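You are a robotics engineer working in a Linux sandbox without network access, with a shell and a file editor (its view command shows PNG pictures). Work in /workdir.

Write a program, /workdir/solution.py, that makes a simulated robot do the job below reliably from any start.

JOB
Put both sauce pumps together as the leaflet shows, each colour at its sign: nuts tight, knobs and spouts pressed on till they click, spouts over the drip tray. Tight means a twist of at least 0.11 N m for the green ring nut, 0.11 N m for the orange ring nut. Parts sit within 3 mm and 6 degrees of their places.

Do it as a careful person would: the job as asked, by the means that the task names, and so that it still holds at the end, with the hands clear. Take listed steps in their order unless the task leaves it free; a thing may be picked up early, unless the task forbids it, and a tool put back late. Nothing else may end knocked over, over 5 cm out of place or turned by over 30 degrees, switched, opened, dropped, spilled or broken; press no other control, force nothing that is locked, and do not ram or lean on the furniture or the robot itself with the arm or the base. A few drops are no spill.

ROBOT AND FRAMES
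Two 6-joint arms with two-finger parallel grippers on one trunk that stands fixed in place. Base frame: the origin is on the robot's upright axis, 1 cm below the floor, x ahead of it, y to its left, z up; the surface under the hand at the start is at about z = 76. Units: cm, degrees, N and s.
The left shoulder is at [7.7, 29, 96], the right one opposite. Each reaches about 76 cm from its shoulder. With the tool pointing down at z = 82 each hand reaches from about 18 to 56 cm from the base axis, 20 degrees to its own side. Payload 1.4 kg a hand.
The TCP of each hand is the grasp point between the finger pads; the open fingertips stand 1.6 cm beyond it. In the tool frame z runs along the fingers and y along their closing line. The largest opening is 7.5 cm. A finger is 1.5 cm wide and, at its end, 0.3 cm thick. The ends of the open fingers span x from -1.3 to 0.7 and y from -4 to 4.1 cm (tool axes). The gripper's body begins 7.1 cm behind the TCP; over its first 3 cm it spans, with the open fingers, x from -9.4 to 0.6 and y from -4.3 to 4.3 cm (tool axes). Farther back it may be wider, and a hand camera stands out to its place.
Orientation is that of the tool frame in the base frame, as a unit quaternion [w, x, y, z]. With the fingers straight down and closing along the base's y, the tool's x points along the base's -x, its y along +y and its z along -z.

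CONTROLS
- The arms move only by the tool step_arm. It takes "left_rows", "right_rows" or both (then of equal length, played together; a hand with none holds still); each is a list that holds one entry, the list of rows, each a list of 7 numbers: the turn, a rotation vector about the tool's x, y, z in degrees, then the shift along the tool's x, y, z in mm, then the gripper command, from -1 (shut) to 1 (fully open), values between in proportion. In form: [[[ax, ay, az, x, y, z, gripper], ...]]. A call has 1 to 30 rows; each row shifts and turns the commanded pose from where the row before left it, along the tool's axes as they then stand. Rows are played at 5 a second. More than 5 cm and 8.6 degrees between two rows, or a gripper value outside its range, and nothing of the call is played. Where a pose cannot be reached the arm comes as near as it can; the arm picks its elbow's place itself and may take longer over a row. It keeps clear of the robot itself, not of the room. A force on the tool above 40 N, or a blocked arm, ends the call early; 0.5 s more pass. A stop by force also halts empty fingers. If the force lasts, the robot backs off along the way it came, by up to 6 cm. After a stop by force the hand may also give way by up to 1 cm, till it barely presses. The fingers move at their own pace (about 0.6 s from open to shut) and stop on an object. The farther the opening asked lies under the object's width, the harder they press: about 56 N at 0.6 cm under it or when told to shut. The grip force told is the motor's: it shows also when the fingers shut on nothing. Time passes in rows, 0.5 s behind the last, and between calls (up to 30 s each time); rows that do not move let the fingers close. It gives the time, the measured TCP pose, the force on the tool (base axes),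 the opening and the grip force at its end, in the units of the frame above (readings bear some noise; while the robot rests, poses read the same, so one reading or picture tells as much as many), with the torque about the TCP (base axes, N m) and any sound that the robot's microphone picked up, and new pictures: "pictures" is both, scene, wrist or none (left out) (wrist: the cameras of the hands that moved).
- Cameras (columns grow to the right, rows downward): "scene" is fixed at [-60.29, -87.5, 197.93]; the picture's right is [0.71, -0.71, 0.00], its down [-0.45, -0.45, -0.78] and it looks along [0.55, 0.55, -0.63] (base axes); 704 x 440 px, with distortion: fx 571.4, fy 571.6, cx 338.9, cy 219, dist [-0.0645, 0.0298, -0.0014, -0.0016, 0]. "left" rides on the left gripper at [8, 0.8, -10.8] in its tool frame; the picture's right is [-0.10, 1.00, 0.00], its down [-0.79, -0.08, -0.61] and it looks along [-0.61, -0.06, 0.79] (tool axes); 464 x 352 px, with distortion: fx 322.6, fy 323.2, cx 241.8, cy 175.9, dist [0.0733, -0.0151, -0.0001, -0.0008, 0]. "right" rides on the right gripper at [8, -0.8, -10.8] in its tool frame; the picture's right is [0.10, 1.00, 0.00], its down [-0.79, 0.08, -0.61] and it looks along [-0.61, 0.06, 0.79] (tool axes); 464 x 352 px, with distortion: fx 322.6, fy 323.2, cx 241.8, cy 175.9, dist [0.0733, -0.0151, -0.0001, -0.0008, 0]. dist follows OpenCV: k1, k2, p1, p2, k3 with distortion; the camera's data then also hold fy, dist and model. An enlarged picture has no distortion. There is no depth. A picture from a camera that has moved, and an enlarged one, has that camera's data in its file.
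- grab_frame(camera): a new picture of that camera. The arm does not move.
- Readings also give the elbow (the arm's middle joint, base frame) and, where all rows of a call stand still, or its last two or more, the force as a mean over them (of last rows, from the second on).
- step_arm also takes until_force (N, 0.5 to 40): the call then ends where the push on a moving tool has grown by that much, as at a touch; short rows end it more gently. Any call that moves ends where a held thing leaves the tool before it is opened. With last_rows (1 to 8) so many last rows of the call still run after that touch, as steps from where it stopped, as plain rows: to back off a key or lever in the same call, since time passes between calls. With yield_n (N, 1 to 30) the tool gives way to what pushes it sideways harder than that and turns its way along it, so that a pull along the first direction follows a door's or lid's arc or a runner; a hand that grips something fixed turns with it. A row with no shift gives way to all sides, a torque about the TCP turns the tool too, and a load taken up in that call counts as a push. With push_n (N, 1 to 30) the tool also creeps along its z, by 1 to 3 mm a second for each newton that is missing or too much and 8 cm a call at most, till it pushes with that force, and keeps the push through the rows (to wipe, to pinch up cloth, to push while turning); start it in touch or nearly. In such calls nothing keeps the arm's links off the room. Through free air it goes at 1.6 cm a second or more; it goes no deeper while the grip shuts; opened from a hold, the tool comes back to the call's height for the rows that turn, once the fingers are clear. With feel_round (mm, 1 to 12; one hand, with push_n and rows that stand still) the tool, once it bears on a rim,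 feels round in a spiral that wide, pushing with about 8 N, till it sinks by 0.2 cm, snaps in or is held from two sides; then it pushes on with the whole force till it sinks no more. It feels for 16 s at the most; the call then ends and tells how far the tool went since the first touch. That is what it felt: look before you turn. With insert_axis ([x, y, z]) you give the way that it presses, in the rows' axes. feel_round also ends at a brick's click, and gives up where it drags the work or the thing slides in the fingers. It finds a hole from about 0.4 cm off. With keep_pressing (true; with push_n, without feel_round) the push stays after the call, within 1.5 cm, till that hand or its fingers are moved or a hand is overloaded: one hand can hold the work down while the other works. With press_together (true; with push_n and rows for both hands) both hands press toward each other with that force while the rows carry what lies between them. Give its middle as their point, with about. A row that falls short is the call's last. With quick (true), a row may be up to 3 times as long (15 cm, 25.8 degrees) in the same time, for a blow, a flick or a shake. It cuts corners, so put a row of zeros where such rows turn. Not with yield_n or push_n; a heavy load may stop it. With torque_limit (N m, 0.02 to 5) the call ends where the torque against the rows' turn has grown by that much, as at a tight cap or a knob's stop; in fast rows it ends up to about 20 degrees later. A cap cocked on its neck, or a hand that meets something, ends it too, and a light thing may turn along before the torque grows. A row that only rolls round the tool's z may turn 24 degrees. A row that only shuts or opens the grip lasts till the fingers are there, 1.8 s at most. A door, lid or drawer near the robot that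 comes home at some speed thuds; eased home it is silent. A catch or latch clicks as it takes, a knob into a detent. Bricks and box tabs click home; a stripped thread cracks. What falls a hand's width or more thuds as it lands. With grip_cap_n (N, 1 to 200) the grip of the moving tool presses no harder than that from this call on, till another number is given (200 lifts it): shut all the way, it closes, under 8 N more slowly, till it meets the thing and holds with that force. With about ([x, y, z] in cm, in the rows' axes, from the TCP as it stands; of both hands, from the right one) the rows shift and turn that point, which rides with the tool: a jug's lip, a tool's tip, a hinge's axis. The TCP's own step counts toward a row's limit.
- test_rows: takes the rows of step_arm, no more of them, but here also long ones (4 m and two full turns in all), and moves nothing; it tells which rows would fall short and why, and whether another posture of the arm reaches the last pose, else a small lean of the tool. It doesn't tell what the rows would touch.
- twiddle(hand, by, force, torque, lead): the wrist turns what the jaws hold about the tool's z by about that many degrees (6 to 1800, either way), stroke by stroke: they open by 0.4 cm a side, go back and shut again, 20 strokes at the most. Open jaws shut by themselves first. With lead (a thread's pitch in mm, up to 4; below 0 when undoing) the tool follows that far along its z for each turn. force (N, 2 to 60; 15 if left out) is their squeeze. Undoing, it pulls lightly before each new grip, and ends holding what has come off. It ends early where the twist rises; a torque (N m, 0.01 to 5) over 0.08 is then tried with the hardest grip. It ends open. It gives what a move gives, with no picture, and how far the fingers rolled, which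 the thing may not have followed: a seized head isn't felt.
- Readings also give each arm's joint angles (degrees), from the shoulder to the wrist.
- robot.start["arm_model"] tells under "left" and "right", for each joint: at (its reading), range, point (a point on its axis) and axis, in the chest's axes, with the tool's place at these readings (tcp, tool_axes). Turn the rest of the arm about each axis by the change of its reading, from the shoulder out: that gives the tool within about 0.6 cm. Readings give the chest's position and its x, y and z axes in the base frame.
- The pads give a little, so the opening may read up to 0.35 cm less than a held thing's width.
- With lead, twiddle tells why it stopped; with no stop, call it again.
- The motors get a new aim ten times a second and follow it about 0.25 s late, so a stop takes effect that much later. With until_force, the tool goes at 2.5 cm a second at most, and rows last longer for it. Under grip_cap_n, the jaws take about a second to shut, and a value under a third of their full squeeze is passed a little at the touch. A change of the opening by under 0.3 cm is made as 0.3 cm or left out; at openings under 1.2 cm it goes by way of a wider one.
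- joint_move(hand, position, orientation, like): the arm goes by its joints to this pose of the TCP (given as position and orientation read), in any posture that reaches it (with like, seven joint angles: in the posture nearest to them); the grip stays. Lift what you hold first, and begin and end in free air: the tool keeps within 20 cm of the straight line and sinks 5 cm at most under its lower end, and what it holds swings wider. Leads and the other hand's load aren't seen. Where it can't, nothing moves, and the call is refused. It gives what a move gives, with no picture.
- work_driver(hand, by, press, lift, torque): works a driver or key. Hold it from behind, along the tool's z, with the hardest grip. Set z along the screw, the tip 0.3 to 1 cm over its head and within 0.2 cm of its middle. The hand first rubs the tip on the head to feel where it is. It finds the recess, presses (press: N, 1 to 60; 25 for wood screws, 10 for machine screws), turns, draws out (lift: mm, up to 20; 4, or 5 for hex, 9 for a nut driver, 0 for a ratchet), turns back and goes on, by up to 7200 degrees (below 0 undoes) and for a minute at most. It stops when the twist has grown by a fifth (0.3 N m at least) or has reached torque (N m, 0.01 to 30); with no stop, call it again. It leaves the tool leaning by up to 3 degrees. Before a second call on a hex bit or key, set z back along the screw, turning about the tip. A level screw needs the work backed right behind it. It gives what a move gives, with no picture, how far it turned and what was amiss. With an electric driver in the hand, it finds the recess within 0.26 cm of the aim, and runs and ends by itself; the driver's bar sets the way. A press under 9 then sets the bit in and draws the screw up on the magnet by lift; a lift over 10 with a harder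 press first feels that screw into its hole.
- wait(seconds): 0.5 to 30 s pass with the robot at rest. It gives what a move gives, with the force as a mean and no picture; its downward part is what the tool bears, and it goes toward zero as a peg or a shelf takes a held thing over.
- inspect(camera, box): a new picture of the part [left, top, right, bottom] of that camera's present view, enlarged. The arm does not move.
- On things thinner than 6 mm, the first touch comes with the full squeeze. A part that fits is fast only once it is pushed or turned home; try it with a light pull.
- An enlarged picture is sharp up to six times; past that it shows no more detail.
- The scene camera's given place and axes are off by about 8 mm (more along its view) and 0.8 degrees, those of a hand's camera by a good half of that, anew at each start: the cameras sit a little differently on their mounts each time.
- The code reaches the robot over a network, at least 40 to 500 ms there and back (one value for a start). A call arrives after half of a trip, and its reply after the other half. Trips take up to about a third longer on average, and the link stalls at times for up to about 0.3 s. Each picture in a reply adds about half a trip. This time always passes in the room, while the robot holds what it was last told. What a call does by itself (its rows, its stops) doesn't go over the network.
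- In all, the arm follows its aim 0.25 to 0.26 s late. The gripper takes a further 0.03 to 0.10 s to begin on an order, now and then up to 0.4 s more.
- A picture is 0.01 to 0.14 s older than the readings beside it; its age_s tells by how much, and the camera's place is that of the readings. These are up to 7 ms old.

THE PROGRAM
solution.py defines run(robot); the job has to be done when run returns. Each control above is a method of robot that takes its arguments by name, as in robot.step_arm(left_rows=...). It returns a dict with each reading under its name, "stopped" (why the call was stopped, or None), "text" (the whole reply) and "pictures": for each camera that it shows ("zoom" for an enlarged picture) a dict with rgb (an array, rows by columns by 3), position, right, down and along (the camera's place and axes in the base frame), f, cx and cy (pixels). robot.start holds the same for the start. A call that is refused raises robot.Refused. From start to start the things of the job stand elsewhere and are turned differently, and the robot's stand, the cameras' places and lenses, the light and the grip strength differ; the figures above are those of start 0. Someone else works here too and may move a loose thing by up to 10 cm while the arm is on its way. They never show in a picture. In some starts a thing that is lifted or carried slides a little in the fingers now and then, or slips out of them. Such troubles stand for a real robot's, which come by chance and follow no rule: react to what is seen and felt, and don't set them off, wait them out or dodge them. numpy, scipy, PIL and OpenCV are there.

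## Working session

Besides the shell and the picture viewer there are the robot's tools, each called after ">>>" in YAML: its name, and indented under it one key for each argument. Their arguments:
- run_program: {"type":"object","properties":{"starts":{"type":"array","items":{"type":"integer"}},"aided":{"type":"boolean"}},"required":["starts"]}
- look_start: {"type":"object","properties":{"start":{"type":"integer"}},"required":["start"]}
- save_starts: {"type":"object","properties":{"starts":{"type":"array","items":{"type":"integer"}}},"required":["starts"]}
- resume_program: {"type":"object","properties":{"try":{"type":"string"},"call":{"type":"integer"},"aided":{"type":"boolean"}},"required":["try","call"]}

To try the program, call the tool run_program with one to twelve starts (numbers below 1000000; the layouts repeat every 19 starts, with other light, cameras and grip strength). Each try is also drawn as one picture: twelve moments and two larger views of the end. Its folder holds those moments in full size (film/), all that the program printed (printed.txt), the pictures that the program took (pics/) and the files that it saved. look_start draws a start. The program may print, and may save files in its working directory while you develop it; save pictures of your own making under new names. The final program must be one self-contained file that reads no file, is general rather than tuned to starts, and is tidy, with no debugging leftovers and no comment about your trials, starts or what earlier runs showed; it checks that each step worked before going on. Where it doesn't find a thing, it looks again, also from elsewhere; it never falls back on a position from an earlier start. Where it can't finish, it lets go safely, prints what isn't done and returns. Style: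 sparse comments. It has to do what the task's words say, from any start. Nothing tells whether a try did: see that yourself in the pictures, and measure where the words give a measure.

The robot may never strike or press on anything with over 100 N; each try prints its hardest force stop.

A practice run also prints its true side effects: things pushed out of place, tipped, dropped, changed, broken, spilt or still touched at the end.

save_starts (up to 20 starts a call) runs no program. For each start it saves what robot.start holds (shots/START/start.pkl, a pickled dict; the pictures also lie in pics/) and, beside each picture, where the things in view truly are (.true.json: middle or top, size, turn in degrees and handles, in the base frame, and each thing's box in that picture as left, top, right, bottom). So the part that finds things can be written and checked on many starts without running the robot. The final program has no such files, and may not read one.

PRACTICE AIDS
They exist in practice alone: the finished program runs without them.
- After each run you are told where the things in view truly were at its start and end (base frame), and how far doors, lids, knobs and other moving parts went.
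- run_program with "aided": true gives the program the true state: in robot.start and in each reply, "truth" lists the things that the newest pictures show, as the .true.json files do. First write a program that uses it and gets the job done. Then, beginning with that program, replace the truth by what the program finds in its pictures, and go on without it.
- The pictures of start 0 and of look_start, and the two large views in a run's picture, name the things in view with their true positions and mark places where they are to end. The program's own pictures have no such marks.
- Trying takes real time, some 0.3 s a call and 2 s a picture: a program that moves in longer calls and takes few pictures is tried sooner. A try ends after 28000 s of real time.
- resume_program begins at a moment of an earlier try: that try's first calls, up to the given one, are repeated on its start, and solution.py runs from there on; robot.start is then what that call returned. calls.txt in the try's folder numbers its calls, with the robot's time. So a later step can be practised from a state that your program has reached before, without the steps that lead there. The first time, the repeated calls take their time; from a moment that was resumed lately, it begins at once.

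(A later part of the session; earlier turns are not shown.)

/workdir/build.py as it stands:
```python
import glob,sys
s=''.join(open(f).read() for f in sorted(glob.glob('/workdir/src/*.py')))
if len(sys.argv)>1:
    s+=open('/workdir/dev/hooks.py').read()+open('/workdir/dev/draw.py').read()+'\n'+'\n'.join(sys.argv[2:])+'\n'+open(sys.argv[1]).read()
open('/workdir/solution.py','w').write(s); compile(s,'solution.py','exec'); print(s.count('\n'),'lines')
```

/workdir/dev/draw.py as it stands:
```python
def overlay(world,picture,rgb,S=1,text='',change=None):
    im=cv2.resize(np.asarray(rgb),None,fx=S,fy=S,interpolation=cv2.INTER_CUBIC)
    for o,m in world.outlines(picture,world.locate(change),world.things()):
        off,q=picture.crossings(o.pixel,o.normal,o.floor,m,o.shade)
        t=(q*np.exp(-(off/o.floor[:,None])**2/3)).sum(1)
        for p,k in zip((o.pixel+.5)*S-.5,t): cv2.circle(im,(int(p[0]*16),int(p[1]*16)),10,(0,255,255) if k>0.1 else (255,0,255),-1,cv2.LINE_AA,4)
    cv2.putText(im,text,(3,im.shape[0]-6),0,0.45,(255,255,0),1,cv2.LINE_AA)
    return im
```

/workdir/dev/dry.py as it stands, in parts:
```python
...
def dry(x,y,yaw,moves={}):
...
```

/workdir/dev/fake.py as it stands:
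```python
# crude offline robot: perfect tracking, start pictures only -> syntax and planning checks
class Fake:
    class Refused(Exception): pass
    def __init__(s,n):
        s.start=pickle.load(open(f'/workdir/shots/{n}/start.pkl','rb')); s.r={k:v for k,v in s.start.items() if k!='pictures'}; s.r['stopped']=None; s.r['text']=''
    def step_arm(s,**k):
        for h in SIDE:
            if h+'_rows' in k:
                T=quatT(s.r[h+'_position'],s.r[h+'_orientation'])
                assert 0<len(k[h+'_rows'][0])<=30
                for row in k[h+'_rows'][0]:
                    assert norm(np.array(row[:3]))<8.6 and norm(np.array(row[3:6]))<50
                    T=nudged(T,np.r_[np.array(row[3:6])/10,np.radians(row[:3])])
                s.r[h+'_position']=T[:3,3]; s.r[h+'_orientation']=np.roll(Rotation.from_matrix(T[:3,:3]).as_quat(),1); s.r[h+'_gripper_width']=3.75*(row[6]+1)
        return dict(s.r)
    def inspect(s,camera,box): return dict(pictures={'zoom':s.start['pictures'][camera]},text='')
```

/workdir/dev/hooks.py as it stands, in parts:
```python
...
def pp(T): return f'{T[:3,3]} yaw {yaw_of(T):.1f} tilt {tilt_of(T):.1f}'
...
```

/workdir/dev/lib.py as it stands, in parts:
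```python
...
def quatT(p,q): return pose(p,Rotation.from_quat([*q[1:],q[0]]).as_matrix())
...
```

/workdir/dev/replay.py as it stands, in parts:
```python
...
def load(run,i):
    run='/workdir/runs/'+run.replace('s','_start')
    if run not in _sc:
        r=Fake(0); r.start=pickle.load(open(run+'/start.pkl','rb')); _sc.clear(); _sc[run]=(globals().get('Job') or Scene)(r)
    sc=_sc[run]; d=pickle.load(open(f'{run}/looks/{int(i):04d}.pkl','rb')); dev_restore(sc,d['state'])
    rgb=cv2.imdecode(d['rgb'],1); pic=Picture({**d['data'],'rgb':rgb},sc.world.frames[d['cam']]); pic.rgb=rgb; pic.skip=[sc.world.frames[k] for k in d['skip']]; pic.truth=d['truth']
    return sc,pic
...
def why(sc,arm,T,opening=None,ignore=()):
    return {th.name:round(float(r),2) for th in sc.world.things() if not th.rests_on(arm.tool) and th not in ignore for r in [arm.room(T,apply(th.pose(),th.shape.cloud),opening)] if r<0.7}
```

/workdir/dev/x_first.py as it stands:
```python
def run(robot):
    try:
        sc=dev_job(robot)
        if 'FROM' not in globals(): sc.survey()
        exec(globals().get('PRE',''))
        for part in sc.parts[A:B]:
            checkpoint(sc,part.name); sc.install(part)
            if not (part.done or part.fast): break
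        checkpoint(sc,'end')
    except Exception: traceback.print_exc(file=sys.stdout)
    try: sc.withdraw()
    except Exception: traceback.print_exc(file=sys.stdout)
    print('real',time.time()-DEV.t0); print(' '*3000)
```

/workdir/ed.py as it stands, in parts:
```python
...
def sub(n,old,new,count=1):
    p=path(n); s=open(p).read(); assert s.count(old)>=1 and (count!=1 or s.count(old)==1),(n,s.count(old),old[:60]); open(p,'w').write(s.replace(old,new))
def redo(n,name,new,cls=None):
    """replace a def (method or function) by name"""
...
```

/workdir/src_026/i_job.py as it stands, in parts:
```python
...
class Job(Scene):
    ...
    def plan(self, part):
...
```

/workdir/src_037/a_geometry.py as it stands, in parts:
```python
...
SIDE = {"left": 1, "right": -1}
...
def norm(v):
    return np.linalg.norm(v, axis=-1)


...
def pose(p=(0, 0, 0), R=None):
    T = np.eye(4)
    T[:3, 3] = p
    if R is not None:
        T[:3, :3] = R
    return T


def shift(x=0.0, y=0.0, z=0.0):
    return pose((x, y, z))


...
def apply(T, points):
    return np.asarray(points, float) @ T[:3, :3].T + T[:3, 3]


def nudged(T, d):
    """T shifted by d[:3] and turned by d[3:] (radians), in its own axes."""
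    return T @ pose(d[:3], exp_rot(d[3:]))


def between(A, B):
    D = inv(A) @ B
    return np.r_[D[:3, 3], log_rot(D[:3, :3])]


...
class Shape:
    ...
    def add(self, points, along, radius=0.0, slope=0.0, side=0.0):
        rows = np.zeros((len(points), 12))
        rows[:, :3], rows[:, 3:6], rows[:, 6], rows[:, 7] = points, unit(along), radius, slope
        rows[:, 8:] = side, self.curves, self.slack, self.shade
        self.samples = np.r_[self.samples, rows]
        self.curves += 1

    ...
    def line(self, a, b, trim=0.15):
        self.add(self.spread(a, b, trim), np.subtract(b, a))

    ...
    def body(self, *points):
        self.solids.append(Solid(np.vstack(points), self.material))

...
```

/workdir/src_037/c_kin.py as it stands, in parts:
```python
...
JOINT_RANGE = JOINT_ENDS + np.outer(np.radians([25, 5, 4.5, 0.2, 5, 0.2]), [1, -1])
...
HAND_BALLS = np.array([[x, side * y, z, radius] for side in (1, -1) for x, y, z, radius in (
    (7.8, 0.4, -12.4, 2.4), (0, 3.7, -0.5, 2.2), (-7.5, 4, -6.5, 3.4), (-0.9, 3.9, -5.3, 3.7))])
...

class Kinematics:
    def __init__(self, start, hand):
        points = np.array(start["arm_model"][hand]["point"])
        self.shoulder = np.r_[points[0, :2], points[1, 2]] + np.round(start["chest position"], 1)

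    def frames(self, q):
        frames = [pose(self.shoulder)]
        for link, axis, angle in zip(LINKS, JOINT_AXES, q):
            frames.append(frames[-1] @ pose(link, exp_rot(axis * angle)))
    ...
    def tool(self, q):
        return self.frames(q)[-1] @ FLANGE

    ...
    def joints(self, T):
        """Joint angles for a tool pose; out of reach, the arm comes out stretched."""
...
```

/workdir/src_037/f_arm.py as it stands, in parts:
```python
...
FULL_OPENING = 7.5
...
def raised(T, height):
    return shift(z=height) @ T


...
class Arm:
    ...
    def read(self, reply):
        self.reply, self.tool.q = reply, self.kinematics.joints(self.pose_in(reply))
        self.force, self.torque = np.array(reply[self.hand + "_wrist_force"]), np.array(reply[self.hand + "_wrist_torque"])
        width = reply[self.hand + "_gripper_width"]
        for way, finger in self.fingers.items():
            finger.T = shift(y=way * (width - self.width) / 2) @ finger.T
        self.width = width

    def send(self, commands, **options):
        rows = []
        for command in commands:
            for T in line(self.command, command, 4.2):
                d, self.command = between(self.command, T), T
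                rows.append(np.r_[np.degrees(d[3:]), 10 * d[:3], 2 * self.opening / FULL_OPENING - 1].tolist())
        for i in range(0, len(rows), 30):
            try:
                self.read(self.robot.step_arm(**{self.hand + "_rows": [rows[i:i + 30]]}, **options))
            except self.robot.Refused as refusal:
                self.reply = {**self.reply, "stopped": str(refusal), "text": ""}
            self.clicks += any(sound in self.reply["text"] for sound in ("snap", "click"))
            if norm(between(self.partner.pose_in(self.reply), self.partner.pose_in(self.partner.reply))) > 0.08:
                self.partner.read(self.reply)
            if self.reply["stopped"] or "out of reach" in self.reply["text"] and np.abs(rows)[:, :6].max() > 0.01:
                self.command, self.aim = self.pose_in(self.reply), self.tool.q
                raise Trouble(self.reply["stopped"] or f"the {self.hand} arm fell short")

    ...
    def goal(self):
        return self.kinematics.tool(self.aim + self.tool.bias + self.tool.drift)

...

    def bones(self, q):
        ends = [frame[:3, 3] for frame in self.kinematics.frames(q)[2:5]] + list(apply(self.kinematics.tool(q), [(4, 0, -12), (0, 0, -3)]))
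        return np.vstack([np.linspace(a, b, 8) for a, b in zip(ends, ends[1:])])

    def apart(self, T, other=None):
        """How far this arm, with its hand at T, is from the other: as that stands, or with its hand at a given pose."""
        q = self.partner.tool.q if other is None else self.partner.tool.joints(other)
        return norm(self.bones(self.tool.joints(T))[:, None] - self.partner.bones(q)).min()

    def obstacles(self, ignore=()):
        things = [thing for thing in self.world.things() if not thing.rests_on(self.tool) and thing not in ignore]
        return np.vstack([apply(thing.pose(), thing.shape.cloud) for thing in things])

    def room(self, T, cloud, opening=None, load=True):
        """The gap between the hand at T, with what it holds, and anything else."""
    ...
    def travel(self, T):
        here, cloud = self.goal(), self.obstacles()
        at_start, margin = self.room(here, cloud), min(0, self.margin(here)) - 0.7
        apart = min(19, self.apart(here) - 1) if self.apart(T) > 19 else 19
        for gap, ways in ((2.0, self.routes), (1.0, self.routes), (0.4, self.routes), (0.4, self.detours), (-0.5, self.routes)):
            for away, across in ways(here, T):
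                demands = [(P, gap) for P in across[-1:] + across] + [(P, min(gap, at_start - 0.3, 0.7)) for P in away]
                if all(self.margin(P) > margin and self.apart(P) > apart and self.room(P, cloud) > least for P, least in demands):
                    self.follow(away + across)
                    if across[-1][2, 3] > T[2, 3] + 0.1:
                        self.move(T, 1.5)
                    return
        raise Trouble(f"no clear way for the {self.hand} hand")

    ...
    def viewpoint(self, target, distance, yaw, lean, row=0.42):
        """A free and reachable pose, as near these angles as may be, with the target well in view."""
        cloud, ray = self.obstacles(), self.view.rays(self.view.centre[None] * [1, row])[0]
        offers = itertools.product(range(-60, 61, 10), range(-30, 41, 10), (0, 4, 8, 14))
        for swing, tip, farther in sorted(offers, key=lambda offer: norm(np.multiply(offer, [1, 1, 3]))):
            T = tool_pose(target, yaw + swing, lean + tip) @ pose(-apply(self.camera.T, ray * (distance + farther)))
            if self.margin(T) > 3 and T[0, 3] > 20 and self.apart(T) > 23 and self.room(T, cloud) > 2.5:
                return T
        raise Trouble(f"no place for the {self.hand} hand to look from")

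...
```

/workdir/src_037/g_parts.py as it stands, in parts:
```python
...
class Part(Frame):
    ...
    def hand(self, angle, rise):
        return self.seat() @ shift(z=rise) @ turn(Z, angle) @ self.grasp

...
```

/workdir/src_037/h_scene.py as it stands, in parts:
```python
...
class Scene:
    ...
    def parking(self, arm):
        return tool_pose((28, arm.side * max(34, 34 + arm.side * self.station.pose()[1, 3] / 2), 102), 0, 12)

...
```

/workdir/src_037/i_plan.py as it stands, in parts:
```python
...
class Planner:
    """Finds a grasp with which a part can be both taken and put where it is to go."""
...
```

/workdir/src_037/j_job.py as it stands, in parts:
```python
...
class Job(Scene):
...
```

```bash
cd /workdir && cat src/g_parts.py src/i_plan.py; python3 - <<'E'
import pickle,re,collections
d=pickle.load(open('/workdir/runs/018_start0/body.pkl','rb'))
c=collections.Counter(re.sub(r'-?[\d.]+','#',t).replace('left','H').replace('right','H') for h,T,t in d)
for k,v in c.most_common(12): print(v,k[:330])
E
```

```text
# ---------------------------------------------------------------- the parts

@dataclasses.dataclass
class Grip:
    """Where the finger pads can take a part."""
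    z: float
    width: float
    x: float = 0.0
    every: int = 15        # degrees between the sides from which they can come
    penalty: float = 0.0


@dataclasses.dataclass
class Kind:
    name: str
    shape: object
    spot: tuple            # where to look for it first on the left tray
    grips: list
    period: int            # degrees after which it looks the same; 0 if round
    mouth: tuple           # the part, and the point of it, that it meets first
    seat: tuple            # the part, and the point of it, where its foot ends up
    loose: tuple = (0.03, 0.03, 0.3, 1.5)    # its play in the seat
    recess: float = 0.0    # how far above its foot it meets the mouth
    release: float = 0.0   # height above the seat at which it is let go
    accuracy: float = 0.08
    squeeze: float = 30.0
    fixing: str = "rests"
    wobble: float = 0.3    # degrees by which it may lean as it stands
    wiggle: float = 0.0    # degrees by which it is twisted out of a snug holder


JAR_GRIPS = [Grip(6.6, 5.6, x, 180) for x in (-4.2, -2.5, 2.5, 4.2)]
LID_GRIPS = [Grip(1.5, 5.8, x, 180) for x in (-4, -2.4, -0.8, 0.8, 2.4, 4)] + [Grip(2.6, 2.36, SOCKET_X, penalty=25)]
BALL_GRIPS = [Grip(1.25, 1.6), Grip(1.42, 1.6, penalty=15), Grip(1.7, 1.5, penalty=60)]
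KINDS = [
    Kind("jar", jar_shape, (12, -4.8), JAR_GRIPS, 180, ("pocket", 0, 4.6), ("pocket", 0, 0.85),
         loose=(0.13, 0.03, 0.2, 1)),
    Kind("lid", lid_shape, (12, 5.7), LID_GRIPS, 360, ("jar", 0, 8.5), ("jar", 0, 7.78),
         loose=(0.12, 0.03, 0.2, 1)),
    Kind("barrel", barrel_shape, (0, -6.8), [Grip(9.4, 3.0)], 90, ("lid", HOLE_X, 1.5), ("lid", HOLE_X, -6.35)),
    Kind("ball", ball_shape, (-9, -7.3), BALL_GRIPS, 0, ("barrel", 0, 9.7), ("barrel", 0, 0.6),
         release=9.45, accuracy=0.15, squeeze=15, fixing="sinks"),
    Kind("spring", spring_shape, (-9, -1.8), [Grip(3.3, 2.2)], 0, ("barrel", 0, 9.7), ("barrel", 0, 2.3),
         release=5.8, squeeze=15, fixing="sinks"),
    Kind("piston", piston_shape, (0, 0), [Grip(6.6, 1.0)], 0, ("barrel", 0, 9.7), ("barrel", 0, 6.35),
         loose=(0.05, 0.1, 5, 1), release=0.2),
    Kind("nut", nut_shape, (-9, 9.7), [Grip(1.25, 3.95)], 0, ("piston", 0, 8.5), ("barrel", 0, 8.53),
         recess=1.3, release=0.95, fixing="screws"),
    Kind("collar", collar_shape, (-9, 3.7), [Grip(1.25, 2.2)], 0, ("piston", 0, 8.5), ("nut", 0, 1.7),
         loose=(0.07, 0.03, 0.3, 1), release=0.1),
    Kind("knob", knob_shape, (-3.5, 5.2), [Grip(1.3, 3.4)], 0, ("piston", 0, 8.5), ("piston", 0, 7.3),
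         release=0.4, squeeze=55, fixing="clicks"),
    Kind("spout", spout_shape, (2.5, 10.4), [Grip(4.4, 1.16, every=180)], 360, ("lid", SOCKET_X, 2.8), ("lid", SOCKET_X, 1.5),
         loose=(0.03, 0.03, 0.5, 3), release=0.4, squeeze=55, fixing="clicks", wobble=1.6, wiggle=14),
]

# how a part may lie or lean after a fall, and where it can be taken as it lies
FALLEN = {
    "barrel": ([turn(Y, 86.2), turn(Y, 17), turn(Y, 17) @ turn(Z, 45), turn(Y, 60)], [Grip(z, 3.0) for z in (9.3, 6, 4, 1.5)]),
    "spring": ([turn(Y, 90)], [Grip(3.1, 2.2), Grip(1.5, 2.2)]),
    "piston": ([turn(Y, tilt) for tilt in (95, 18, 42, 68)], [Grip(6.4, 1), Grip(7.7, 1, penalty=9), Grip(4.2, 1), Grip(0.7, 2.24)]),
    "collar": ([turn(Y, 90)], [Grip(1.1, 2.2)]),
    "spout": ([turn(X, 90), turn(X, -90)], [Grip(2.9, 1.16), Grip(3.6, 1.16)]),
}


class Part(Frame):
    def __init__(self, pump, kind):
        spot = shift(kind.spot[0], pump.arm.side * kind.spot[1])
        super().__init__(pump.arm.world, f"{pump.name} {kind.name}", pump.tray, spot, play(0.15, 0.02, kind.wobble, 1.5),
                         kind.shape(pump.colour))
        self.pump, self.kind, self.arm = pump, kind, pump.arm
        self.height, self.spin, self.home = self.shape.cloud[:, 2].max(), 0, shift(kind.seat[1], 0, kind.seat[2])
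        self.origin, self.grasp, self.width, self.spare, self.higher = self.pose(), np.eye(4), kind.grips[0].width, 1.6, 0.0
        self.lost, self.faint, self.fast, self.done = kind.name == "ball", False, False, False
        self.vain_searches = 0
        falls, self.side_grips = FALLEN.get(kind.name, ((), ()))
        self.falls = [self.resting(R) for R in falls]

    def resting(self, R):
        points = apply(R, self.shape.cloud)
        return shift(*-(points.min(0) + points.max(0))[:2] / 2, -points[:, 2].min()) @ R

    def set_down(self, T):
        sigma = play(0.3, 0.3, 7, 5) if tilt_of(T) > 8 else play(0.3, 0.1, self.kind.wobble, 5)
        self.put(self.world.table, inv(self.world.table.T) @ T, sigma, pose(self.shape.cloud.mean(0), T[:3, :3].T))
        self.lost = False

    def doubt_depth(self, to_eye, share):
        """One view tells little of how high a fallen part lies, except that it is above the floor."""
        if tilt_of(self.pose()) > 8:
            sunk = (self.world.floor(self.points()[:, :2]) - self.points())[:, 2].max()
            self.T = pose(to_eye / to_eye[2] * np.clip(sunk, 0, 0.6)) @ self.T
            self.loosen(share * play(0.12, 0.25, 4, 2), pose(self.shape.cloud.mean(0), self.pose()[:3, :3].T))

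    def lose(self, T):
        self.set_down(T)
        self.lost = True

    def held(self):
        return self.parent is self.arm.tool

    def gripped(self):
        return -0.55 < self.arm.width - self.width < 0.17

    def depth(self):
        return self.mouth()[2] - self.seat()[2, 3]

    def points(self):
        return apply(self.pose(), self.shape.cloud)

    def base(self):
        return self.pump.parts[self.kind.seat[0]]

    def seat(self):
        return self.base().pose() @ self.home

    def settle_in(self):
        """From now on the part belongs to its seat and no longer to the hand."""
        kind = self.kind
        rise = kind.release if kind.fixing in ("screws", "clicks") and not self.fast else 0
        askew = wrap(self.spin, kind.period) if kind.period else 0
        self.grasp, self.spin, self.fast = turn(Z, self.spin) @ inv(self.T), 0, self.fast or kind.fixing == "screws"
        self.put(self.base(), self.home @ shift(z=rise) @ turn(Z, askew), play(*kind.loose))

    def hand(self, angle, rise):
        return self.seat() @ shift(z=rise) @ turn(Z, angle) @ self.grasp

    def rattle(self):
        self.T = nudged(self.home, 0.6 * between(self.home, self.T))
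        self.world.fade(self.at, 0.6, 0.8 * play(*self.kind.loose))

    def rise(self):
        return apply(inv(self.seat()), self.pose()[:3, 3])[2]

    def on_way(self, height):
        """Straight over the mouth till it has entered, then toward the seat."""
        x, y, depth = apply(inv(self.seat()), self.mouth())
        share = np.clip(height / max(depth - self.kind.recess - 0.6, 0.3), 0, 1)
        return self.seat() @ shift(x * share, y * share, height) @ turn(Z, self.spin)

    def miss(self):
        return norm(self.pose()[:3, 3] - self.on_way(self.rise())[:3, 3])

    def skew(self):
        return abs(yaw_of(inv(self.on_way(0)) @ self.pose())) * bool(self.kind.period)

    def mouth(self):
        name, x, z = self.kind.mouth
        return apply(self.pump.parts[name].pose(), (x, 0, z))


class Pump:
    def __init__(self, name, colour, arm, layout, station):
        self.name, self.colour, self.arm = name, colour, arm
        place = shift(-2.5, 22.5 * arm.side, 0.5)
        self.tray = Frame(arm.world, name + " tray", layout, place, play(2, 0.02, 0.05, 4), tray_shape(arm.side))
        self.tray.lost = True
        self.parts = {kind.name: Part(self, kind) for kind in KINDS}
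        self.parts["pocket"] = Frame(arm.world, name + " pocket", station, shift(POCKET_X, POCKET_Y * arm.side), play())


# ---------------------------------------------------------------- choosing a grasp

Plan = collections.namedtuple("Plan", "cost arm grasp width goal spare", defaults=[None])
FINGER_RIM = np.r_[np.linspace((0.8, -1.6), (0.65, 1.6), 9), [(0.2, 1.6), (-0.3, 1.6)], np.linspace((-0.75, 1.6), (-4.1, -2.1), 12)]


def finger_rims(openings):
    return [(x, side * opening / 2, z) for x, z in FINGER_RIM for opening in openings for side in (1, -1)]


def remembered(method):
    """Keeps a planner's results for each arm and pose."""
    def lookup(self, arm, T, *more):
        key = method, arm, (T.round(2) + 0.0).tobytes(), more
        if key not in self.results:
            self.results[key] = method(self, arm, T, *more)
        return self.results[key]
    return lookup


class Planner:
    """Finds a grasp with which a part can be both taken and put where it is to go."""

    def __init__(self, scene, part):
        self.scene, self.part, self.results = scene, part, {}
        moving = [thing for thing in scene.world.things() if thing is part or any(thing.rests_on(arm.tool) for arm in scene.arms)]
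        self.things, self.cloud = [thing for thing in scene.world.things() if thing not in moving], part.arm.obstacles(moving)

    def grasps(self, start):
        part, best, leans, setbacks = self.part, 15, range(-30, 66, 5), (0,)
        if lies(start):
            best, leans, setbacks = 65, [*range(45, 96, 5), 105, 120, *range(-120, -59, 15)], (0, 0.25, 0.5)
        for grip in part.side_grips if lies(start) else part.kind.grips:
            for yaw, lean, back in itertools.product(range(0, 360, grip.every), leans, setbacks):
                grasp = tool_pose((grip.x, 0, grip.z), yaw, lean) @ shift(z=-back - part.higher) @ inv(PAD)
                _, slant, upward = (start @ grasp)[2, :3]
                if upward < -0.4 and abs(slant) < 0.6 and not (lies(start) and self.fouls(grasp, grip.width)):
                    cost = grip.penalty + abs(lean - best) - min(lean, 0) + 60 * abs(slant) + 30 * back
                    yield cost + 7 * abs(grip.x) + 2 * grip.x * np.cos(np.radians(yaw)), grasp, grip.width

    def fouls(self, grasp, width):
        rims = apply(grasp, finger_rims([width + 0.25]))
        return any(solid.distance(rims).min() < 0 for solid in self.part.shape.solids)

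    @remembered
    def effort(self, arm, T, lift, twist):
        """How awkward it is for the hand to be at T, to rise from there and to twist either way."""
        heading = arm.heading(T[:3, 3])
        swing = abs(wrap(yaw_of(T @ turn(Z, 90)) - 90 - heading))
        if swing > 110 or arm.margin(T) < 1 or heading * arm.side < -35 and arm.apart(T, self.scene.parking(arm.partner)) < 22:
            return np.inf
        pad = pose((T @ PAD)[:3, 3])
        margin = min(map(arm.margin, [raised(T, lift)] + [pad @ turn(Z, a) @ inv(pad) @ T for a in {-twist, 0, twist}]))
        return swing / 5 + 2 * max(0, 15 - margin) if margin > 1 else np.inf

    @remembered
    def room(self, arm, T, width, spare):
        """The least gap to anything else while the hand comes down to T and shuts."""
        swept = finger_rims(np.linspace(width + 0.25, width + spare + 0.6, 5))
        gap = self.scene.world.gap(apply(T, swept), self.things)
        for up, wider in ((0, spare), (3.5, 2 * spare)):
            gap = min(gap, arm.room(raised(T, up), self.cloud, min(width + wider, FULL_OPENING))) if gap > 0 else gap
        return gap

    def carry(self, start, goals, lift, twist=0):
        plans = []
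        for (cost, grasp, width), arm in itertools.product(self.grasps(start), self.scene.arms):
            cost += self.effort(arm, start @ grasp, 8, self.part.kind.wiggle * (not lies(start))) + 45 * (arm is not self.part.pump.arm)
            if cost < np.inf:
                plans += [Plan(cost + self.effort(arm, goal @ grasp, lift, twist), arm, grasp, width, goal) for goal in goals]
        plans = sorted((plan for plan in plans if plan.cost < np.inf), key=lambda plan: plan.cost)
        for (gap, spare), plan in itertools.product(((0.2, 1.6), (0.15, 1.0), (0, 1.0)), plans):
            if all(self.room(plan.arm, T @ plan.grasp, plan.width, spare) > gap for T in (start, plan.goal)):
                return plan._replace(spare=spare)
        return None

    def to_seat(self, start):
        """A spout that lies is first just stood in its socket, whichever way it then points."""
        part, kind = self.part, self.part.kind
        spins = range(-90, 91, 15) if kind.period == 360 and lies(start) else range(0, 360, kind.period or 15)
        goals = [part.seat() @ shift(z=kind.release) @ turn(Z, spin) for spin in spins]
        return self.carry(start, goals, part.depth() + 2 - kind.release, 24 * (kind.fixing == "screws"))

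    def vacant(self, place, posture):
        around, own = apply(inv(place), self.cloud), apply(posture, self.part.shape.cloud)[:, :2]
        around = around[around[:, 2] > 0.25, :2]
        return not ((around > own.min(0) - 0.6) & (around < own.max(0) + 0.6)).all(1).any()

    def to_stopover(self):
        """A way to a free place from which the part can be taken on to its seat."""
        part, start, period = self.part, self.part.pose(), self.part.kind.period
        posture, yaws, spins = np.eye(4), (0, 30, -30, 90, -90) if period > 90 else (0,), range(0, 360, period or 15)
        if lies(start):
            posture, yaws, spins = max(part.falls, key=lambda T: T[2, :3] @ start[2, :3]), (90, -90, 0, 50, -50, 120, -120), (0,)
        places = [self.scene.station.pose() @ shift(-13.9, y) for y in (0, -4, 4)]
        for y, x, pump in itertools.product(range(-8, 11, 3), (-4, -8, 0, 4, 8, 12), self.scene.pumps):
            places.append(pump.tray.pose() @ shift(x, pump.arm.side * y))
        for place, yaw in itertools.product(places, yaws) if self.carry(start, [start], 5) else ():
            if self.vacant(place @ turn(Z, yaw), posture):
                rest = place @ turn(Z, yaw) @ posture
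                plan = self.carry(start, [rest @ turn(Z, spin) for spin in spins], 5)
                if plan and self.to_seat(rest):
                    return plan
        return None
782 every row is in reach
113 H hand would fall short: row # (row #: the arm would meet the robot's body; short by # cm and # degrees; no clear posture reaches the last pose from here; it does with the tool turned by [#, #, #] degrees about the base axes)
101 H hand would fall short: row # (row #: the arm would meet the robot's body; short by # cm and # degrees; no clear posture reaches the last pose from here)
4 H hand would fall short: row # (row #: the arm would meet the robot's body; short by # cm and # degrees; another posture of the arm reaches the last pose)
```

```bash
cd /workdir && cat ed.py && cat > e.py <<'E'
from ed import *
redo('c_','margin','''    def clearance(self, T):
        """Roughly the gap between the hand and the robot's own stand."""
        x, y, z = (apply(T, HAND_BALLS[:, :3]) - self.shoulder).T
        stand, post = np.c_[x - 8, z + 10.4], np.c_[np.hypot(x, y) - 3, z - 6.8]
        return (norm(np.maximum([stand, post], 0)) - HAND_BALLS[:, 3]).min()

    def margin(self, q):
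        """Degrees left to the nearest end of a joint's useful range, or to the stand."""
        return min(4 * self.clearance(self.tool(q)), np.degrees(np.minimum(q - JOINT_RANGE[:, 0], JOINT_RANGE[:, 1] - q).min()))
''','Kinematics')
sub('f_','''    def send(self, commands, **options):
        rows = []
        for command in commands:
            for T in line(self.command, command, 4.2):
                d, self.command = between(self.command, T), T
                rows.append(np.r_[np.degrees(d[3:]), 10 * d[:3], 2 * self.opening / FULL_OPENING - 1].tolist())
''','''    def rows(self, path):
        steps = map(between, [self.command] + path, path)
        return [np.r_[np.degrees(d[3:]), 10 * d[:3], 2 * self.opening / FULL_OPENING - 1].tolist() for d in steps]

    def send(self, commands, **options):
        rows = self.rows([T for A, B in zip([self.command] + commands, commands) for T in line(A, B, 4.2)])
        self.command = commands[-1]
''')
sub('f_','''    def bones(self, q):''','''    def clears_stand(self, path, spare):
        """Near its own stand, the robot is asked whether the hand could pass a little closer still."""
        near = min(3.5, self.kinematics.clearance(self.command) - 0.2)
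        commands = [self.kinematics.tool(self.tool.joints(T)) for T in path]
        rows = self.rows([shift(-spare) @ T for T in commands if self.kinematics.clearance(T) < near][:30])
        return not rows or "robot's body" not in self.robot.test_rows(**{self.hand + "_rows": [rows]})["text"]

    def bones(self, q):''')
sub('f_','''                if all(self.margin(P) > margin and self.apart(P) > apart and self.room(P, cloud) > least for P, least in demands):
''','''                free = all(self.margin(P) > margin and self.apart(P) > apart and self.room(P, cloud) > least for P, least in demands)
                if free and self.clears_stand(away + across, 0.3):
''')
sub('f_','''            if self.margin(T) > 3 and T[0, 3] > 20 and self.apart(T) > 23 and self.room(T, cloud) > 2.5:
''','''            if self.margin(T) > 3 and self.kinematics.clearance(T) > 4.5 and self.apart(T) > 23 and self.room(T, cloud) > 2.5:
''')
sub('i_','''            gap = min(gap, arm.room(raised(T, up), self.cloud, min(width + wider, FULL_OPENING))) if gap > 0 else gap
        return gap
''','''            gap = min(gap, arm.room(raised(T, up), self.cloud, min(width + wider, FULL_OPENING))) if gap > 0 else gap
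        return gap if gap <= 0 or arm.clears_stand([raised(T, up) for up in (8, 4, 0)], 0.8) else 0
''')
E
python3 e.py; cat >> dev/fake.py <<'E'
    def test_rows(s,**k):
        s.tests=getattr(s,'tests',0)+1
        for h in SIDE:
            if h+'_rows' in k:
                T=quatT(s.r[h+'_position'],s.r[h+'_orientation']); kin=Kinematics(s.start,h)
                for row in k[h+'_rows'][0]:
                    T=nudged(T,np.r_[np.array(row[3:6])/10,np.radians(row[:3])])
                    if kin.clearance(T)<0.9: return dict(text="the arm would meet the robot's body")
        return dict(text='every row is in reach')
E
cat dev/dry.py; grep -n "T\[0, 3\] > 20" -r src_029 src_026 | head
```

```text
# usage inside python: from ed import sub; sub('f_arm', old, new)
import glob
def path(n): 
    g=glob.glob(f'/workdir/src/{n}*.py') or glob.glob(f'/workdir/dev/{n}*.py'); assert len(g)==1,g; return g[0]
def sub(n,old,new,count=1):
    p=path(n); s=open(p).read(); assert s.count(old)>=1 and (count!=1 or s.count(old)==1),(n,s.count(old),old[:60]); open(p,'w').write(s.replace(old,new))
def redo(n,name,new,cls=None):
    """replace a def (method or function) by name"""
    import ast
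    p=path(n); s=open(p).read(); t=ast.parse(s); L=s.split('\n')
    scope=[c for c in t.body if isinstance(c,ast.ClassDef) and c.name==cls][0] if cls else t
    f=[x for x in ast.walk(scope) if isinstance(x,(ast.FunctionDef,ast.ClassDef)) and x.name==name]; assert len(f)==1,(name,len(f)); f=f[0]
    a=min([f.lineno]+[d.lineno for d in f.decorator_list])-1
    L[a:f.end_lineno+(0 if new.strip() else 1)]=new.strip('\n').split('\n') if new.strip() else []; open(p,'w').write('\n'.join(L))
# dry run: perfect vision and tracking, checks planning on made-up layouts
exec(open('/workdir/dev/replay.py').read())
class FF:
    outlines=[]
    def missing(s): return set()
    def score(s,t): return 1
    def proof(s,t): return 0 if t.rests_on(CUR.station) and t.kind.fixing=='sinks' else 1
World.fit=Scene.fit=lambda *a,**k:FF(); World.accept=lambda *a:None; Arm.picture=lambda *a,**k:None
Part.gripped=lambda s:True; Job.press=lambda s,p:setattr(p,'fast',True) or True
LOG=[]
def screw(s,nut):
    s.park(nut.arm.partner); a=s.stroke(nut); nut.T=nut.home
    if np.ptp(a)<70: LOG.append(f'{nut.name[0]}stroke{np.ptp(a)}')
Job.screw=screw
_take=Job.take
def take(s,part,plan):
    if plan.cost>85 or plan.arm is not part.pump.arm: LOG.append(f'{short(part)}:{plan.arm.hand[0]}{180-tilt_of(plan.grasp):.0f}/{plan.cost:.0f}')
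    _take(s,part,plan)
Job.take=take
_so=Planner.to_stopover
def so(s):
    t=time.time(); r=_so(s); LOG.append(f'RELAY {short(s.part)} {time.time()-t:.0f}s'); return r
Planner.to_stopover=so
def dry(x,y,yaw,moves={}):
    global CUR
    sc=CUR=Job(Fake(0)); LOG.clear()
    sc.station.parent.T=shift(x,y,-0.2)@turn(Z,yaw); sc.station.lost=False
    for p in sc.pumps: p.tray.lost=False
    for p in sc.parts: p.lost=False
    for a in sc.arms: a.friction=a.friction*0; a.move(tool_pose((27,a.side*27,104),0,12))
    for i,T in moves.items(): sc.parts[i].T=sc.parts[i].T@T
    for p in sc.parts:
        try: sc.attempt(p,0)
        except Trouble as e:
            LOG.append(f'FAIL {p.name}: {e}'); p.put(p.base(),p.home,play())
            for a in sc.arms: a.opening=5; a.move(tool_pose((27,a.side*32,104),0,12))
        p.done=True
    sc.withdraw(); print((x,y,yaw),*LOG,flush=True)
if __name__=='__main__':
    for a in sys.argv[1:]: t=time.time(); dry(*eval(a))
src_029/f_arm.py:215:            if self.margin(T) > 3 and T[0, 3] > 20 and self.apart(T) > 23 and self.room(T, cloud) > 2.5:
src_026/f_arm.py:183:            if self.margin(T) > 3 and T[0, 3] > 20 and self.apart(T) > 23 and self.room(T, cloud) > 2.5:
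```

```bash
cd /workdir && cat > e.py <<'E'
from ed import *
sub('f_','''            if self.margin(T) > 3 and self.kinematics.clearance(T) > 4.5 and self.apart(T) > 23 and self.room(T, cloud) > 2.5:
''','''            reachable = self.margin(T) > 3 and T[0, 3] > 20 and self.kinematics.clearance(T) > 4.5
            if reachable and self.apart(T) > 23 and self.room(T, cloud) > 2.5:
''')
E
python3 e.py; nproc; cat dev/lib.py | head -20; time (python3 dev/dry.py 35.5,2.5,-4 33,0,7 & python3 dev/dry.py 38,17,3 55,-2,0 & python3 dev/dry.py 34,-12,-5  44,3,0; wait)
```

```text
2
import pickle,sys,json,glob,time,os
from PIL import Image
for _f in sorted(glob.glob('/workdir/src/*.py')): exec(compile(open(_f).read(),_f,'exec'))
np.set_printoptions(precision=2,suppress=True,linewidth=200)
exec(open('/workdir/dev/draw.py').read())
def quatT(p,q): return pose(p,Rotation.from_quat([*q[1:],q[0]]).as_matrix())
def montage(ims,cols,out='/tmp/m.png'):
    H=max(i.shape[0] for i in ims);W=max(i.shape[1] for i in ims); m=np.zeros((H*((len(ims)+cols-1)//cols),W*cols,3),np.uint8)
    for k,i in enumerate(ims): m[k//cols*H:k//cols*H+i.shape[0],k%cols*W:k%cols*W+i.shape[1]]=i
    Image.fromarray(m).save(out)
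(34, -12, -5)
(38, 17, 3)
(35.5, 2.5, -4) onut:r20/110 FAIL orange nut: no room to turn the orange nut
(55, -2, 0)
(44, 3, 0)
(33, 0, 7) RELAY gnut 0s RELAY gknob 2s RELAY gnut 0s FAIL green nut: no way to take the green nut
real	0m54.881s
user	1m46.865s
sys	0m0.148s
```

```bash
cd /workdir && cat > /tmp/b2.py <<'E'
import sys; sys.argv=sys.argv[:1]
exec(open('/workdir/dev/dry.py').read())
_st=Job.stroke
def st(s,nut):
    arm=nut.arm; cloud=arm.obstacles(nut.pump.parts.values())
    print(nut.name,pp(nut.grasp))
    for a in range(120,-121,-8):
        T=nut.hand(a,0); print(a,np.degrees(arm.tool.joints(T)).round(),round(arm.margin(T),1),round(arm.margin(nut.hand(a,1.5)),1),round(arm.apart(T)),round(arm.room(T,cloud,5.4),2))
    return _st(s,nut)
Job.stroke=st
_t2=Job.take
def take(s,part,plan):
    T=part.pose()@plan.grasp
    print(part.name,plan.arm.hand,round(plan.cost),pp(T),round(plan.arm.kinematics.clearance(T),1),pp(plan.goal@plan.grasp))
    _t2(s,part,plan)
Job.take=take
dry(35.5,2.5,-4)
E
python3 /tmp/b2.py
```

```text
green jar left 21 [43.46 19.69 83.37] yaw 176.0 tilt 165.0 17.8 [36.47  7.24 83.72] yaw 176.0 tilt 165.0
orange jar right 27 [ 40.99 -15.63  83.37] yaw 176.0 tilt 165.0 15.6 [35.8  -2.33 83.72] yaw 176.0 tilt 165.0
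green lid left 16 [45.8  30.05 78.24] yaw 176.0 tilt 160.0 17.9 [38.09  7.13 86.37] yaw 176.0 tilt 160.0
orange lid right 20 [ 41.87 -26.21  78.24] yaw 176.0 tilt 160.0 14.0 [37.42 -2.45 86.37] yaw 176.0 tilt 160.0
green barrel left 2 [33.89 18.48 86.17] yaw 146.0 tilt 165.0 12.6 [41.21  7.04 87.95] yaw 146.0 tilt 165.0
orange barrel right 2 [ 31.72 -13.16  86.17] yaw -139.0 tilt 165.0 11.7 [40.56 -2.85 87.95] yaw -139.0 tilt 165.0
green ball left 8 [24.97 18.7  78.02] yaw 116.0 tilt 165.0 3.5 [41.21  7.04 89.85] yaw 146.0 tilt 165.0
orange ball right 22 [ 22.87 -12.    78.03] yaw -124.0 tilt 170.0 1.9 [40.62 -2.79 89.86] yaw -139.0 tilt 170.0
green spring left 8 [25.3  24.15 80.07] yaw 131.0 tilt 165.0 3.5 [41.21  7.04 89.95] yaw 146.0 tilt 165.0
orange spring right 14 [ 22.43 -17.42  80.08] yaw -154.0 tilt 170.0 2.9 [40.62 -2.79 89.96] yaw -139.0 tilt 170.0
green piston left 1 [34.32 25.14 83.37] yaw 176.0 tilt 165.0 9.9 [41.21  7.04 91.7 ] yaw 146.0 tilt 165.0
orange piston right 1 [ 31.2  -19.88  83.37] yaw -154.0 tilt 165.0 8.3 [40.56 -2.85 91.7 ] yaw -139.0 tilt 165.0
green nut left 8 [26.13 35.21 78.02] yaw -124.0 tilt 165.0 3.9 [41.21  7.04 89.28] yaw 146.0 tilt 165.0
green nut [-0.22  0.13  2.22] yaw 150.0 tilt 165.0
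120 [ -33.   39.  -16.   75.   13. -120.] -2.7 -2.7 37 2.95
112 [ -34.   38.  -15.   73.   14. -112.] 5.4 5.4 37 2.97
104 [ -34.   37.  -14.   70.   15. -104.] 13.6 13.6 37 3.0
96 [-34.  36. -13.  68.  15. -96.] 19.8 16.6 37 3.0
88 [-34.  36. -12.  65.  15. -87.] 22.4 19.3 37 3.0
80 [-34.  35. -10.  63.  15. -79.] 25.0 21.9 37 3.0
72 [-34.  34.  -9.  60.  14. -71.] 27.5 24.4 38 2.87
64 [-33.  34.  -8.  58.  13. -63.] 29.9 26.8 39 2.82
56 [-33.  33.  -7.  55.  12. -55.] 32.2 29.1 39 2.92
48 [-33.  32.  -6.  53.  11. -46.] 34.2 31.1 40 2.97
40 [-33.  32.  -5.  52.   9. -38.] 36.0 32.9 41 3.0
32 [-33.  32.  -5.  50.   8. -30.] 37.4 34.4 42 3.0
24 [-33.  31.  -4.  49.   6. -23.] 38.6 35.5 43 3.0
16 [-33.  31.  -4.  48.   4. -15.] 39.4 36.3 43 3.0
8 [-33.  31.  -3.  48.   2.  -7.] 39.9 36.8 43 2.94
0 [-33.  31.  -3.  48.  -0.   1.] 40.1 37.0 43 2.85
-8 [-33.  31.  -4.  48.  -2.   9.] 39.9 36.8 43 2.91
-16 [-33.  31.  -4.  48.  -4.  16.] 39.3 36.2 43 2.64
-24 [-33.  31.  -4.  49.  -6.  24.] 38.4 35.3 43 2.98
-32 [-33.  32.  -5.  50.  -8.  32.] 37.1 34.1 43 3.0
-40 [-33.  32.  -5.  52. -10.  40.] 35.6 32.5 44 3.0
-48 [-33.  32.  -6.  54. -11.  48.] 33.8 30.7 44 3.0
-56 [-33.  33.  -7.  56. -13.  56.] 31.7 28.6 44 3.0
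-64 [-33.  34.  -8.  58. -14.  65.] 29.4 26.3 44 3.0
-72 [-33.  34.  -9.  61. -14.  73.] 27.0 23.9 44 3.0
-80 [-33.  35. -11.  63. -15.  81.] 24.4 21.3 44 3.0
-88 [-33.  36. -12.  66. -15.  89.] 21.8 18.7 44 3.0
-96 [-33.  37. -13.  68. -15.  98.] 19.2 16.1 43 1.83
-104 [-33.  37. -14.  71. -14. 106.] 11.8 11.8 43 1.02
-112 [-33.  38. -15.  73. -14. 114.] 3.6 3.6 43 0.46
-120 [-33.  39. -16.  76. -13. 122.] -4.5 -4.5 43 -0.01
orange nut right 110 [ 22.04 -28.59  77.99] yaw -139.0 tilt 160.0 3.5 [40.9  -2.99 89.25] yaw 116.0 tilt 160.0
orange nut [ 0.17 -0.3   2.19] yaw 120.0 tilt 160.0
120 [ 41.  76. -76. 109.  -5. -14.] -21.9 -23.4 36 -0.61
112 [ 40.  76. -76. 110.  -3.  -8.] -22.2 -23.7 37 0.03
104 [ 39.  76. -76. 110.  -1.  -1.] -22.3 -23.8 38 -0.43
96 [ 37.  76. -76. 110.   2.   5.] -22.3 -23.7 40 -1.08
88 [ 36.  76. -76. 110.   4.  11.] -22.0 -23.5 41 -1.72
80 [ 34.  76. -76. 109.   6.  17.] -21.6 -23.1 42 -2.25
72 [ 33.  76. -76. 109.   8.  23.] -21.0 -22.5 42 -2.64
64 [ 31.  76. -76. 108.  10.  30.] -20.3 -21.8 41 -2.79
56 [ 30.  75. -76. 107.  12.  36.] -19.3 -20.8 41 -2.79
48 [ 29.  75. -76. 106.  14.  43.] -18.1 -19.7 41 -2.64
40 [ 28.  68. -62.  97.  16.  50.] -9.6 -18.4 41 -2.25
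32 [ 27.  60. -46.  88.  17.  57.] 0.0 -3.7 41 -1.72
24 [ 26.  54. -36.  80.  18.  65.] 7.3 4.0 41 -1.08
16 [ 25.  49. -27.  74.  19.  72.] 13.8 10.7 41 -0.59
8 [ 25.  44. -18.  68.  20.  80.] 19.9 17.0 41 0.03
0 [ 25.  40. -11.  62.  20.  89.] 25.8 22.9 41 0.66
-8 [25. 36. -4. 56. 20. 97.] 20.2 20.2 41 1.58
-16 [ 25.  32.   2.  51.  19. 106.] 11.3 11.3 41 2.97
-24 [ 26.  29.   7.  46.  18. 115.] 2.2 2.2 41 3.0
-32 [ 27.  25.  12.  41.  17. 125.] -7.1 -7.1 41 3.0
-40 [ 28.  23.  16.  37.  15. 134.] -16.6 -16.6 41 3.0
-48 [ 30.  20.  20.  34.  12. 144.] -26.2 -26.2 41 3.0
-56 [ 32.  18.  23.  31.   9. 153.] -35.8 -35.8 41 3.0
-64 [ 34.  17.  25.  29.   6. 163.] -45.5 -45.5 41 3.0
-72 [ 36.  16.  26.  28.   3. 173.] -55.3 -55.3 41 2.93
-80 [  39.   16.   26.   28.   -1. -177.] -59.7 -59.7 41 2.72
-88 [  41.   17.   25.   29.   -4. -168.] -50.0 -50.0 41 2.73
-96 [  43.   18.   24.   30.   -8. -158.] -40.3 -40.3 40 2.95
-104 [  45.   19.   21.   32.  -11. -148.] -30.6 -30.6 40 3.0
-112 [  47.   21.   18.   36.  -14. -139.] -20.9 -20.9 39 3.0
-120 [  49.   24.   14.   39.  -16. -129.] -11.4 -11.4 37 3.0
green collar left 13 [25.74 29.67 78.02] yaw 116.0 tilt 165.0 4.3 [41.21  7.04 90.13] yaw 146.0 tilt 165.0
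orange collar right 68 [ 22.28 -22.8   78.05] yaw -154.0 tilt 175.0 3.5 [40.68 -2.63 90.16] yaw -34.0 tilt 175.0
green knob left 1 [31.19 30.57 78.07] yaw 176.0 tilt 165.0 4.5 [41.21  7.04 93.9 ] yaw 146.0 tilt 165.0
orange knob right 9 [ 27.44 -24.93  78.07] yaw -124.0 tilt 165.0 5.1 [40.56 -2.85 93.9 ] yaw -139.0 tilt 165.0
green spout left 10 [37.54 35.34 81.17] yaw 176.0 tilt 165.0 11.5 [34.98  7.35 91.2 ] yaw 176.0 tilt 165.0
orange spout right 10 [ 32.95 -30.3   81.17] yaw 176.0 tilt 165.0 7.5 [34.31 -2.23 91.2 ] yaw 176.0 tilt 165.0
(35.5, 2.5, -4) onut:r20/110 FAIL orange nut: no room to turn the orange nut
```

```bash
cd /workdir && cat > /tmp/b2.py <<'E'
import sys; sys.argv=sys.argv[:1]
exec(open('/workdir/dev/dry.py').read())
_r=Planner.room; seen=set()
def room(s,arm,T,w,sp):
    r=_r(s,arm,T,w,sp)
    k=(s.part.name,pp(T))
    if s.part.name in('orange nut','orange collar') and k not in seen and sum(x[0]==k[0] for x in seen)<14: seen.add(k); print(k,round(r,2),round(arm.kinematics.clearance(T),1),why(s.scene,arm,T,w+sp,[s.part]))
    return r
Planner.room=room
dry(35.5,2.5,-4)
E
python3 /tmp/b2.py
```

```text
('orange nut', '[ 21.64 -29.03  78.02] yaw -124.0 tilt 165.0') 0 0.3 {'orange tray': 0.44}
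('orange nut', '[ 21.61 -28.81  78.03] yaw 176.0 tilt 170.0') 0 0.6 {'orange tray': 0.49}
('orange nut', '[ 21.63 -28.9   78.03] yaw -154.0 tilt 170.0') 0 0.9 {'orange tray': 0.48}
('orange nut', '[ 21.61 -28.85  78.03] yaw -169.0 tilt 170.0') 0 0.5 {'orange tray': 0.46}
('orange nut', '[ 21.62 -28.76  78.03] yaw 161.0 tilt 170.0') 0 0.9 {'orange tray': 0.45}
('orange nut', '[ 21.65 -28.93  78.03] yaw -139.0 tilt 170.0') 0 0.9 {'orange tray': 0.48}
('orange nut', '[ 21.64 -28.72  78.03] yaw 146.0 tilt 170.0') 0 0.9 {'orange tray': 0.47}
('orange nut', '[ 21.67 -28.69  78.03] yaw 131.0 tilt 170.0') 0 1.0 {'orange tray': 0.48}
('orange nut', '[ 21.68 -28.96  78.03] yaw -124.0 tilt 170.0') 0 0.7 {'orange tray': 0.47}
('orange nut', '[ 21.71 -28.66  78.03] yaw 116.0 tilt 170.0') 0 0.5 {'orange tray': 0.49}
('orange nut', '[ 21.81 -28.4   77.96] yaw 86.0 tilt 155.0') 0 0.3 {'orange tray': 0.34}
('orange nut', '[ 21.73 -28.98  78.03] yaw -109.0 tilt 170.0') 0 0.3 {'orange tray': 0.49}
('orange nut', '[ 22.12 -28.75  77.99] yaw -169.0 tilt 160.0') -1.51 5.4 {'orange tray': 0.4, 'orange knob': 0.68, 'orange spout': -1.51}
('orange nut', '[ 22.12 -28.84  77.99] yaw 176.0 tilt 160.0') -1.68 5.8 {'orange tray': 0.43, 'orange knob': 0.35, 'orange spout': -1.68}
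('orange collar', '[ 22.06 -23.05  78.02] yaw -124.0 tilt 165.0') 0 0.5 {'orange tray': 0.42}
('orange collar', '[ 22.12 -23.08  78.02] yaw -109.0 tilt 165.0') 0 0.6 {'orange tray': 0.44}
('orange collar', '[ 22.18 -23.09  78.02] yaw -94.0 tilt 165.0') 0 0.6 {'orange tray': 0.42}
('orange collar', '[ 22.04 -22.91  78.03] yaw -154.0 tilt 170.0') 0 0.9 {'orange tray': 0.5}
('orange collar', '[ 22.09 -23.16  77.99] yaw -109.0 tilt 160.0') 0 0.4 {'orange tray': 0.4}
('orange collar', '[ 22.03 -22.87  78.03] yaw -169.0 tilt 170.0') 0 0.9 {'orange tray': 0.51}
('orange collar', '[ 22.09 -22.6   78.02] yaw 116.0 tilt 165.0') 0 0.7 {'orange tray': 0.47}
('orange collar', '[ 22.07 -22.95  78.03] yaw -139.0 tilt 170.0') 0 0.9 {'orange tray': 0.49}
('orange collar', '[ 22.18 -23.18  77.99] yaw -94.0 tilt 160.0') 0 0.5 {'orange tray': 0.47}
('orange collar', '[ 22.1  -22.98  78.03] yaw -124.0 tilt 170.0') 0 1.2 {'orange tray': 0.49}
('orange collar', '[ 22.03 -22.82  78.03] yaw 176.0 tilt 170.0') 0 0.9 {'orange tray': 0.54}
('orange collar', '[ 22.15 -22.58  78.02] yaw 101.0 tilt 165.0') 0 0.5 {'orange tray': 0.44}
('orange collar', '[ 22.04 -22.78  78.03] yaw 161.0 tilt 170.0') 0 0.9 {'orange tray': 0.52}
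('orange collar', '[ 22.17 -23.26  77.96] yaw -94.0 tilt 155.0') 0 0.5 {'orange tray': 0.54}
(35.5, 2.5, -4) onut:r20/110 FAIL orange nut: no room to turn the orange nut
```

```bash
cd /workdir && cat > e.py <<'E'
from ed import *
sub('i_','''        if swing > 110 or arm.margin(T) < 1 or heading * arm.side < -35 and arm.apart(T, self.scene.parking(arm.partner)) < 22:
            return np.inf
''','''        leans_back = T[2, 0] > 0.1
        if swing > 110 or twist and leans_back or arm.margin(T) < 1:
            return np.inf
        if heading * arm.side < -35 and arm.apart(T, self.scene.parking(arm.partner)) < 22:
            return np.inf
''')
E
python3 e.py; time (python3 dev/dry.py 35.5,2.5,-4 33,0,7 35,0,4 & python3 dev/dry.py 34,2.5,-4 36,10,-6 ; wait)
```

```text
(34, 2.5, -4)
(35.5, 2.5, -4) RELAY onut 5s onut:l45/106
(36, 10, -6) RELAY onut 2s onut:l5/114 ocoll:l45/98
(33, 0, 7) RELAY gnut 0s RELAY gknob 1s RELAY gnut 0s FAIL green nut: no way to take the green nut
(35, 0, 4)
real	1m5.577s
user	1m48.802s
sys	0m0.144s
```

```bash
cd /workdir && python3 build.py dev/x_first.py 'A,B=0,20'
```

```text
2188 lines
```

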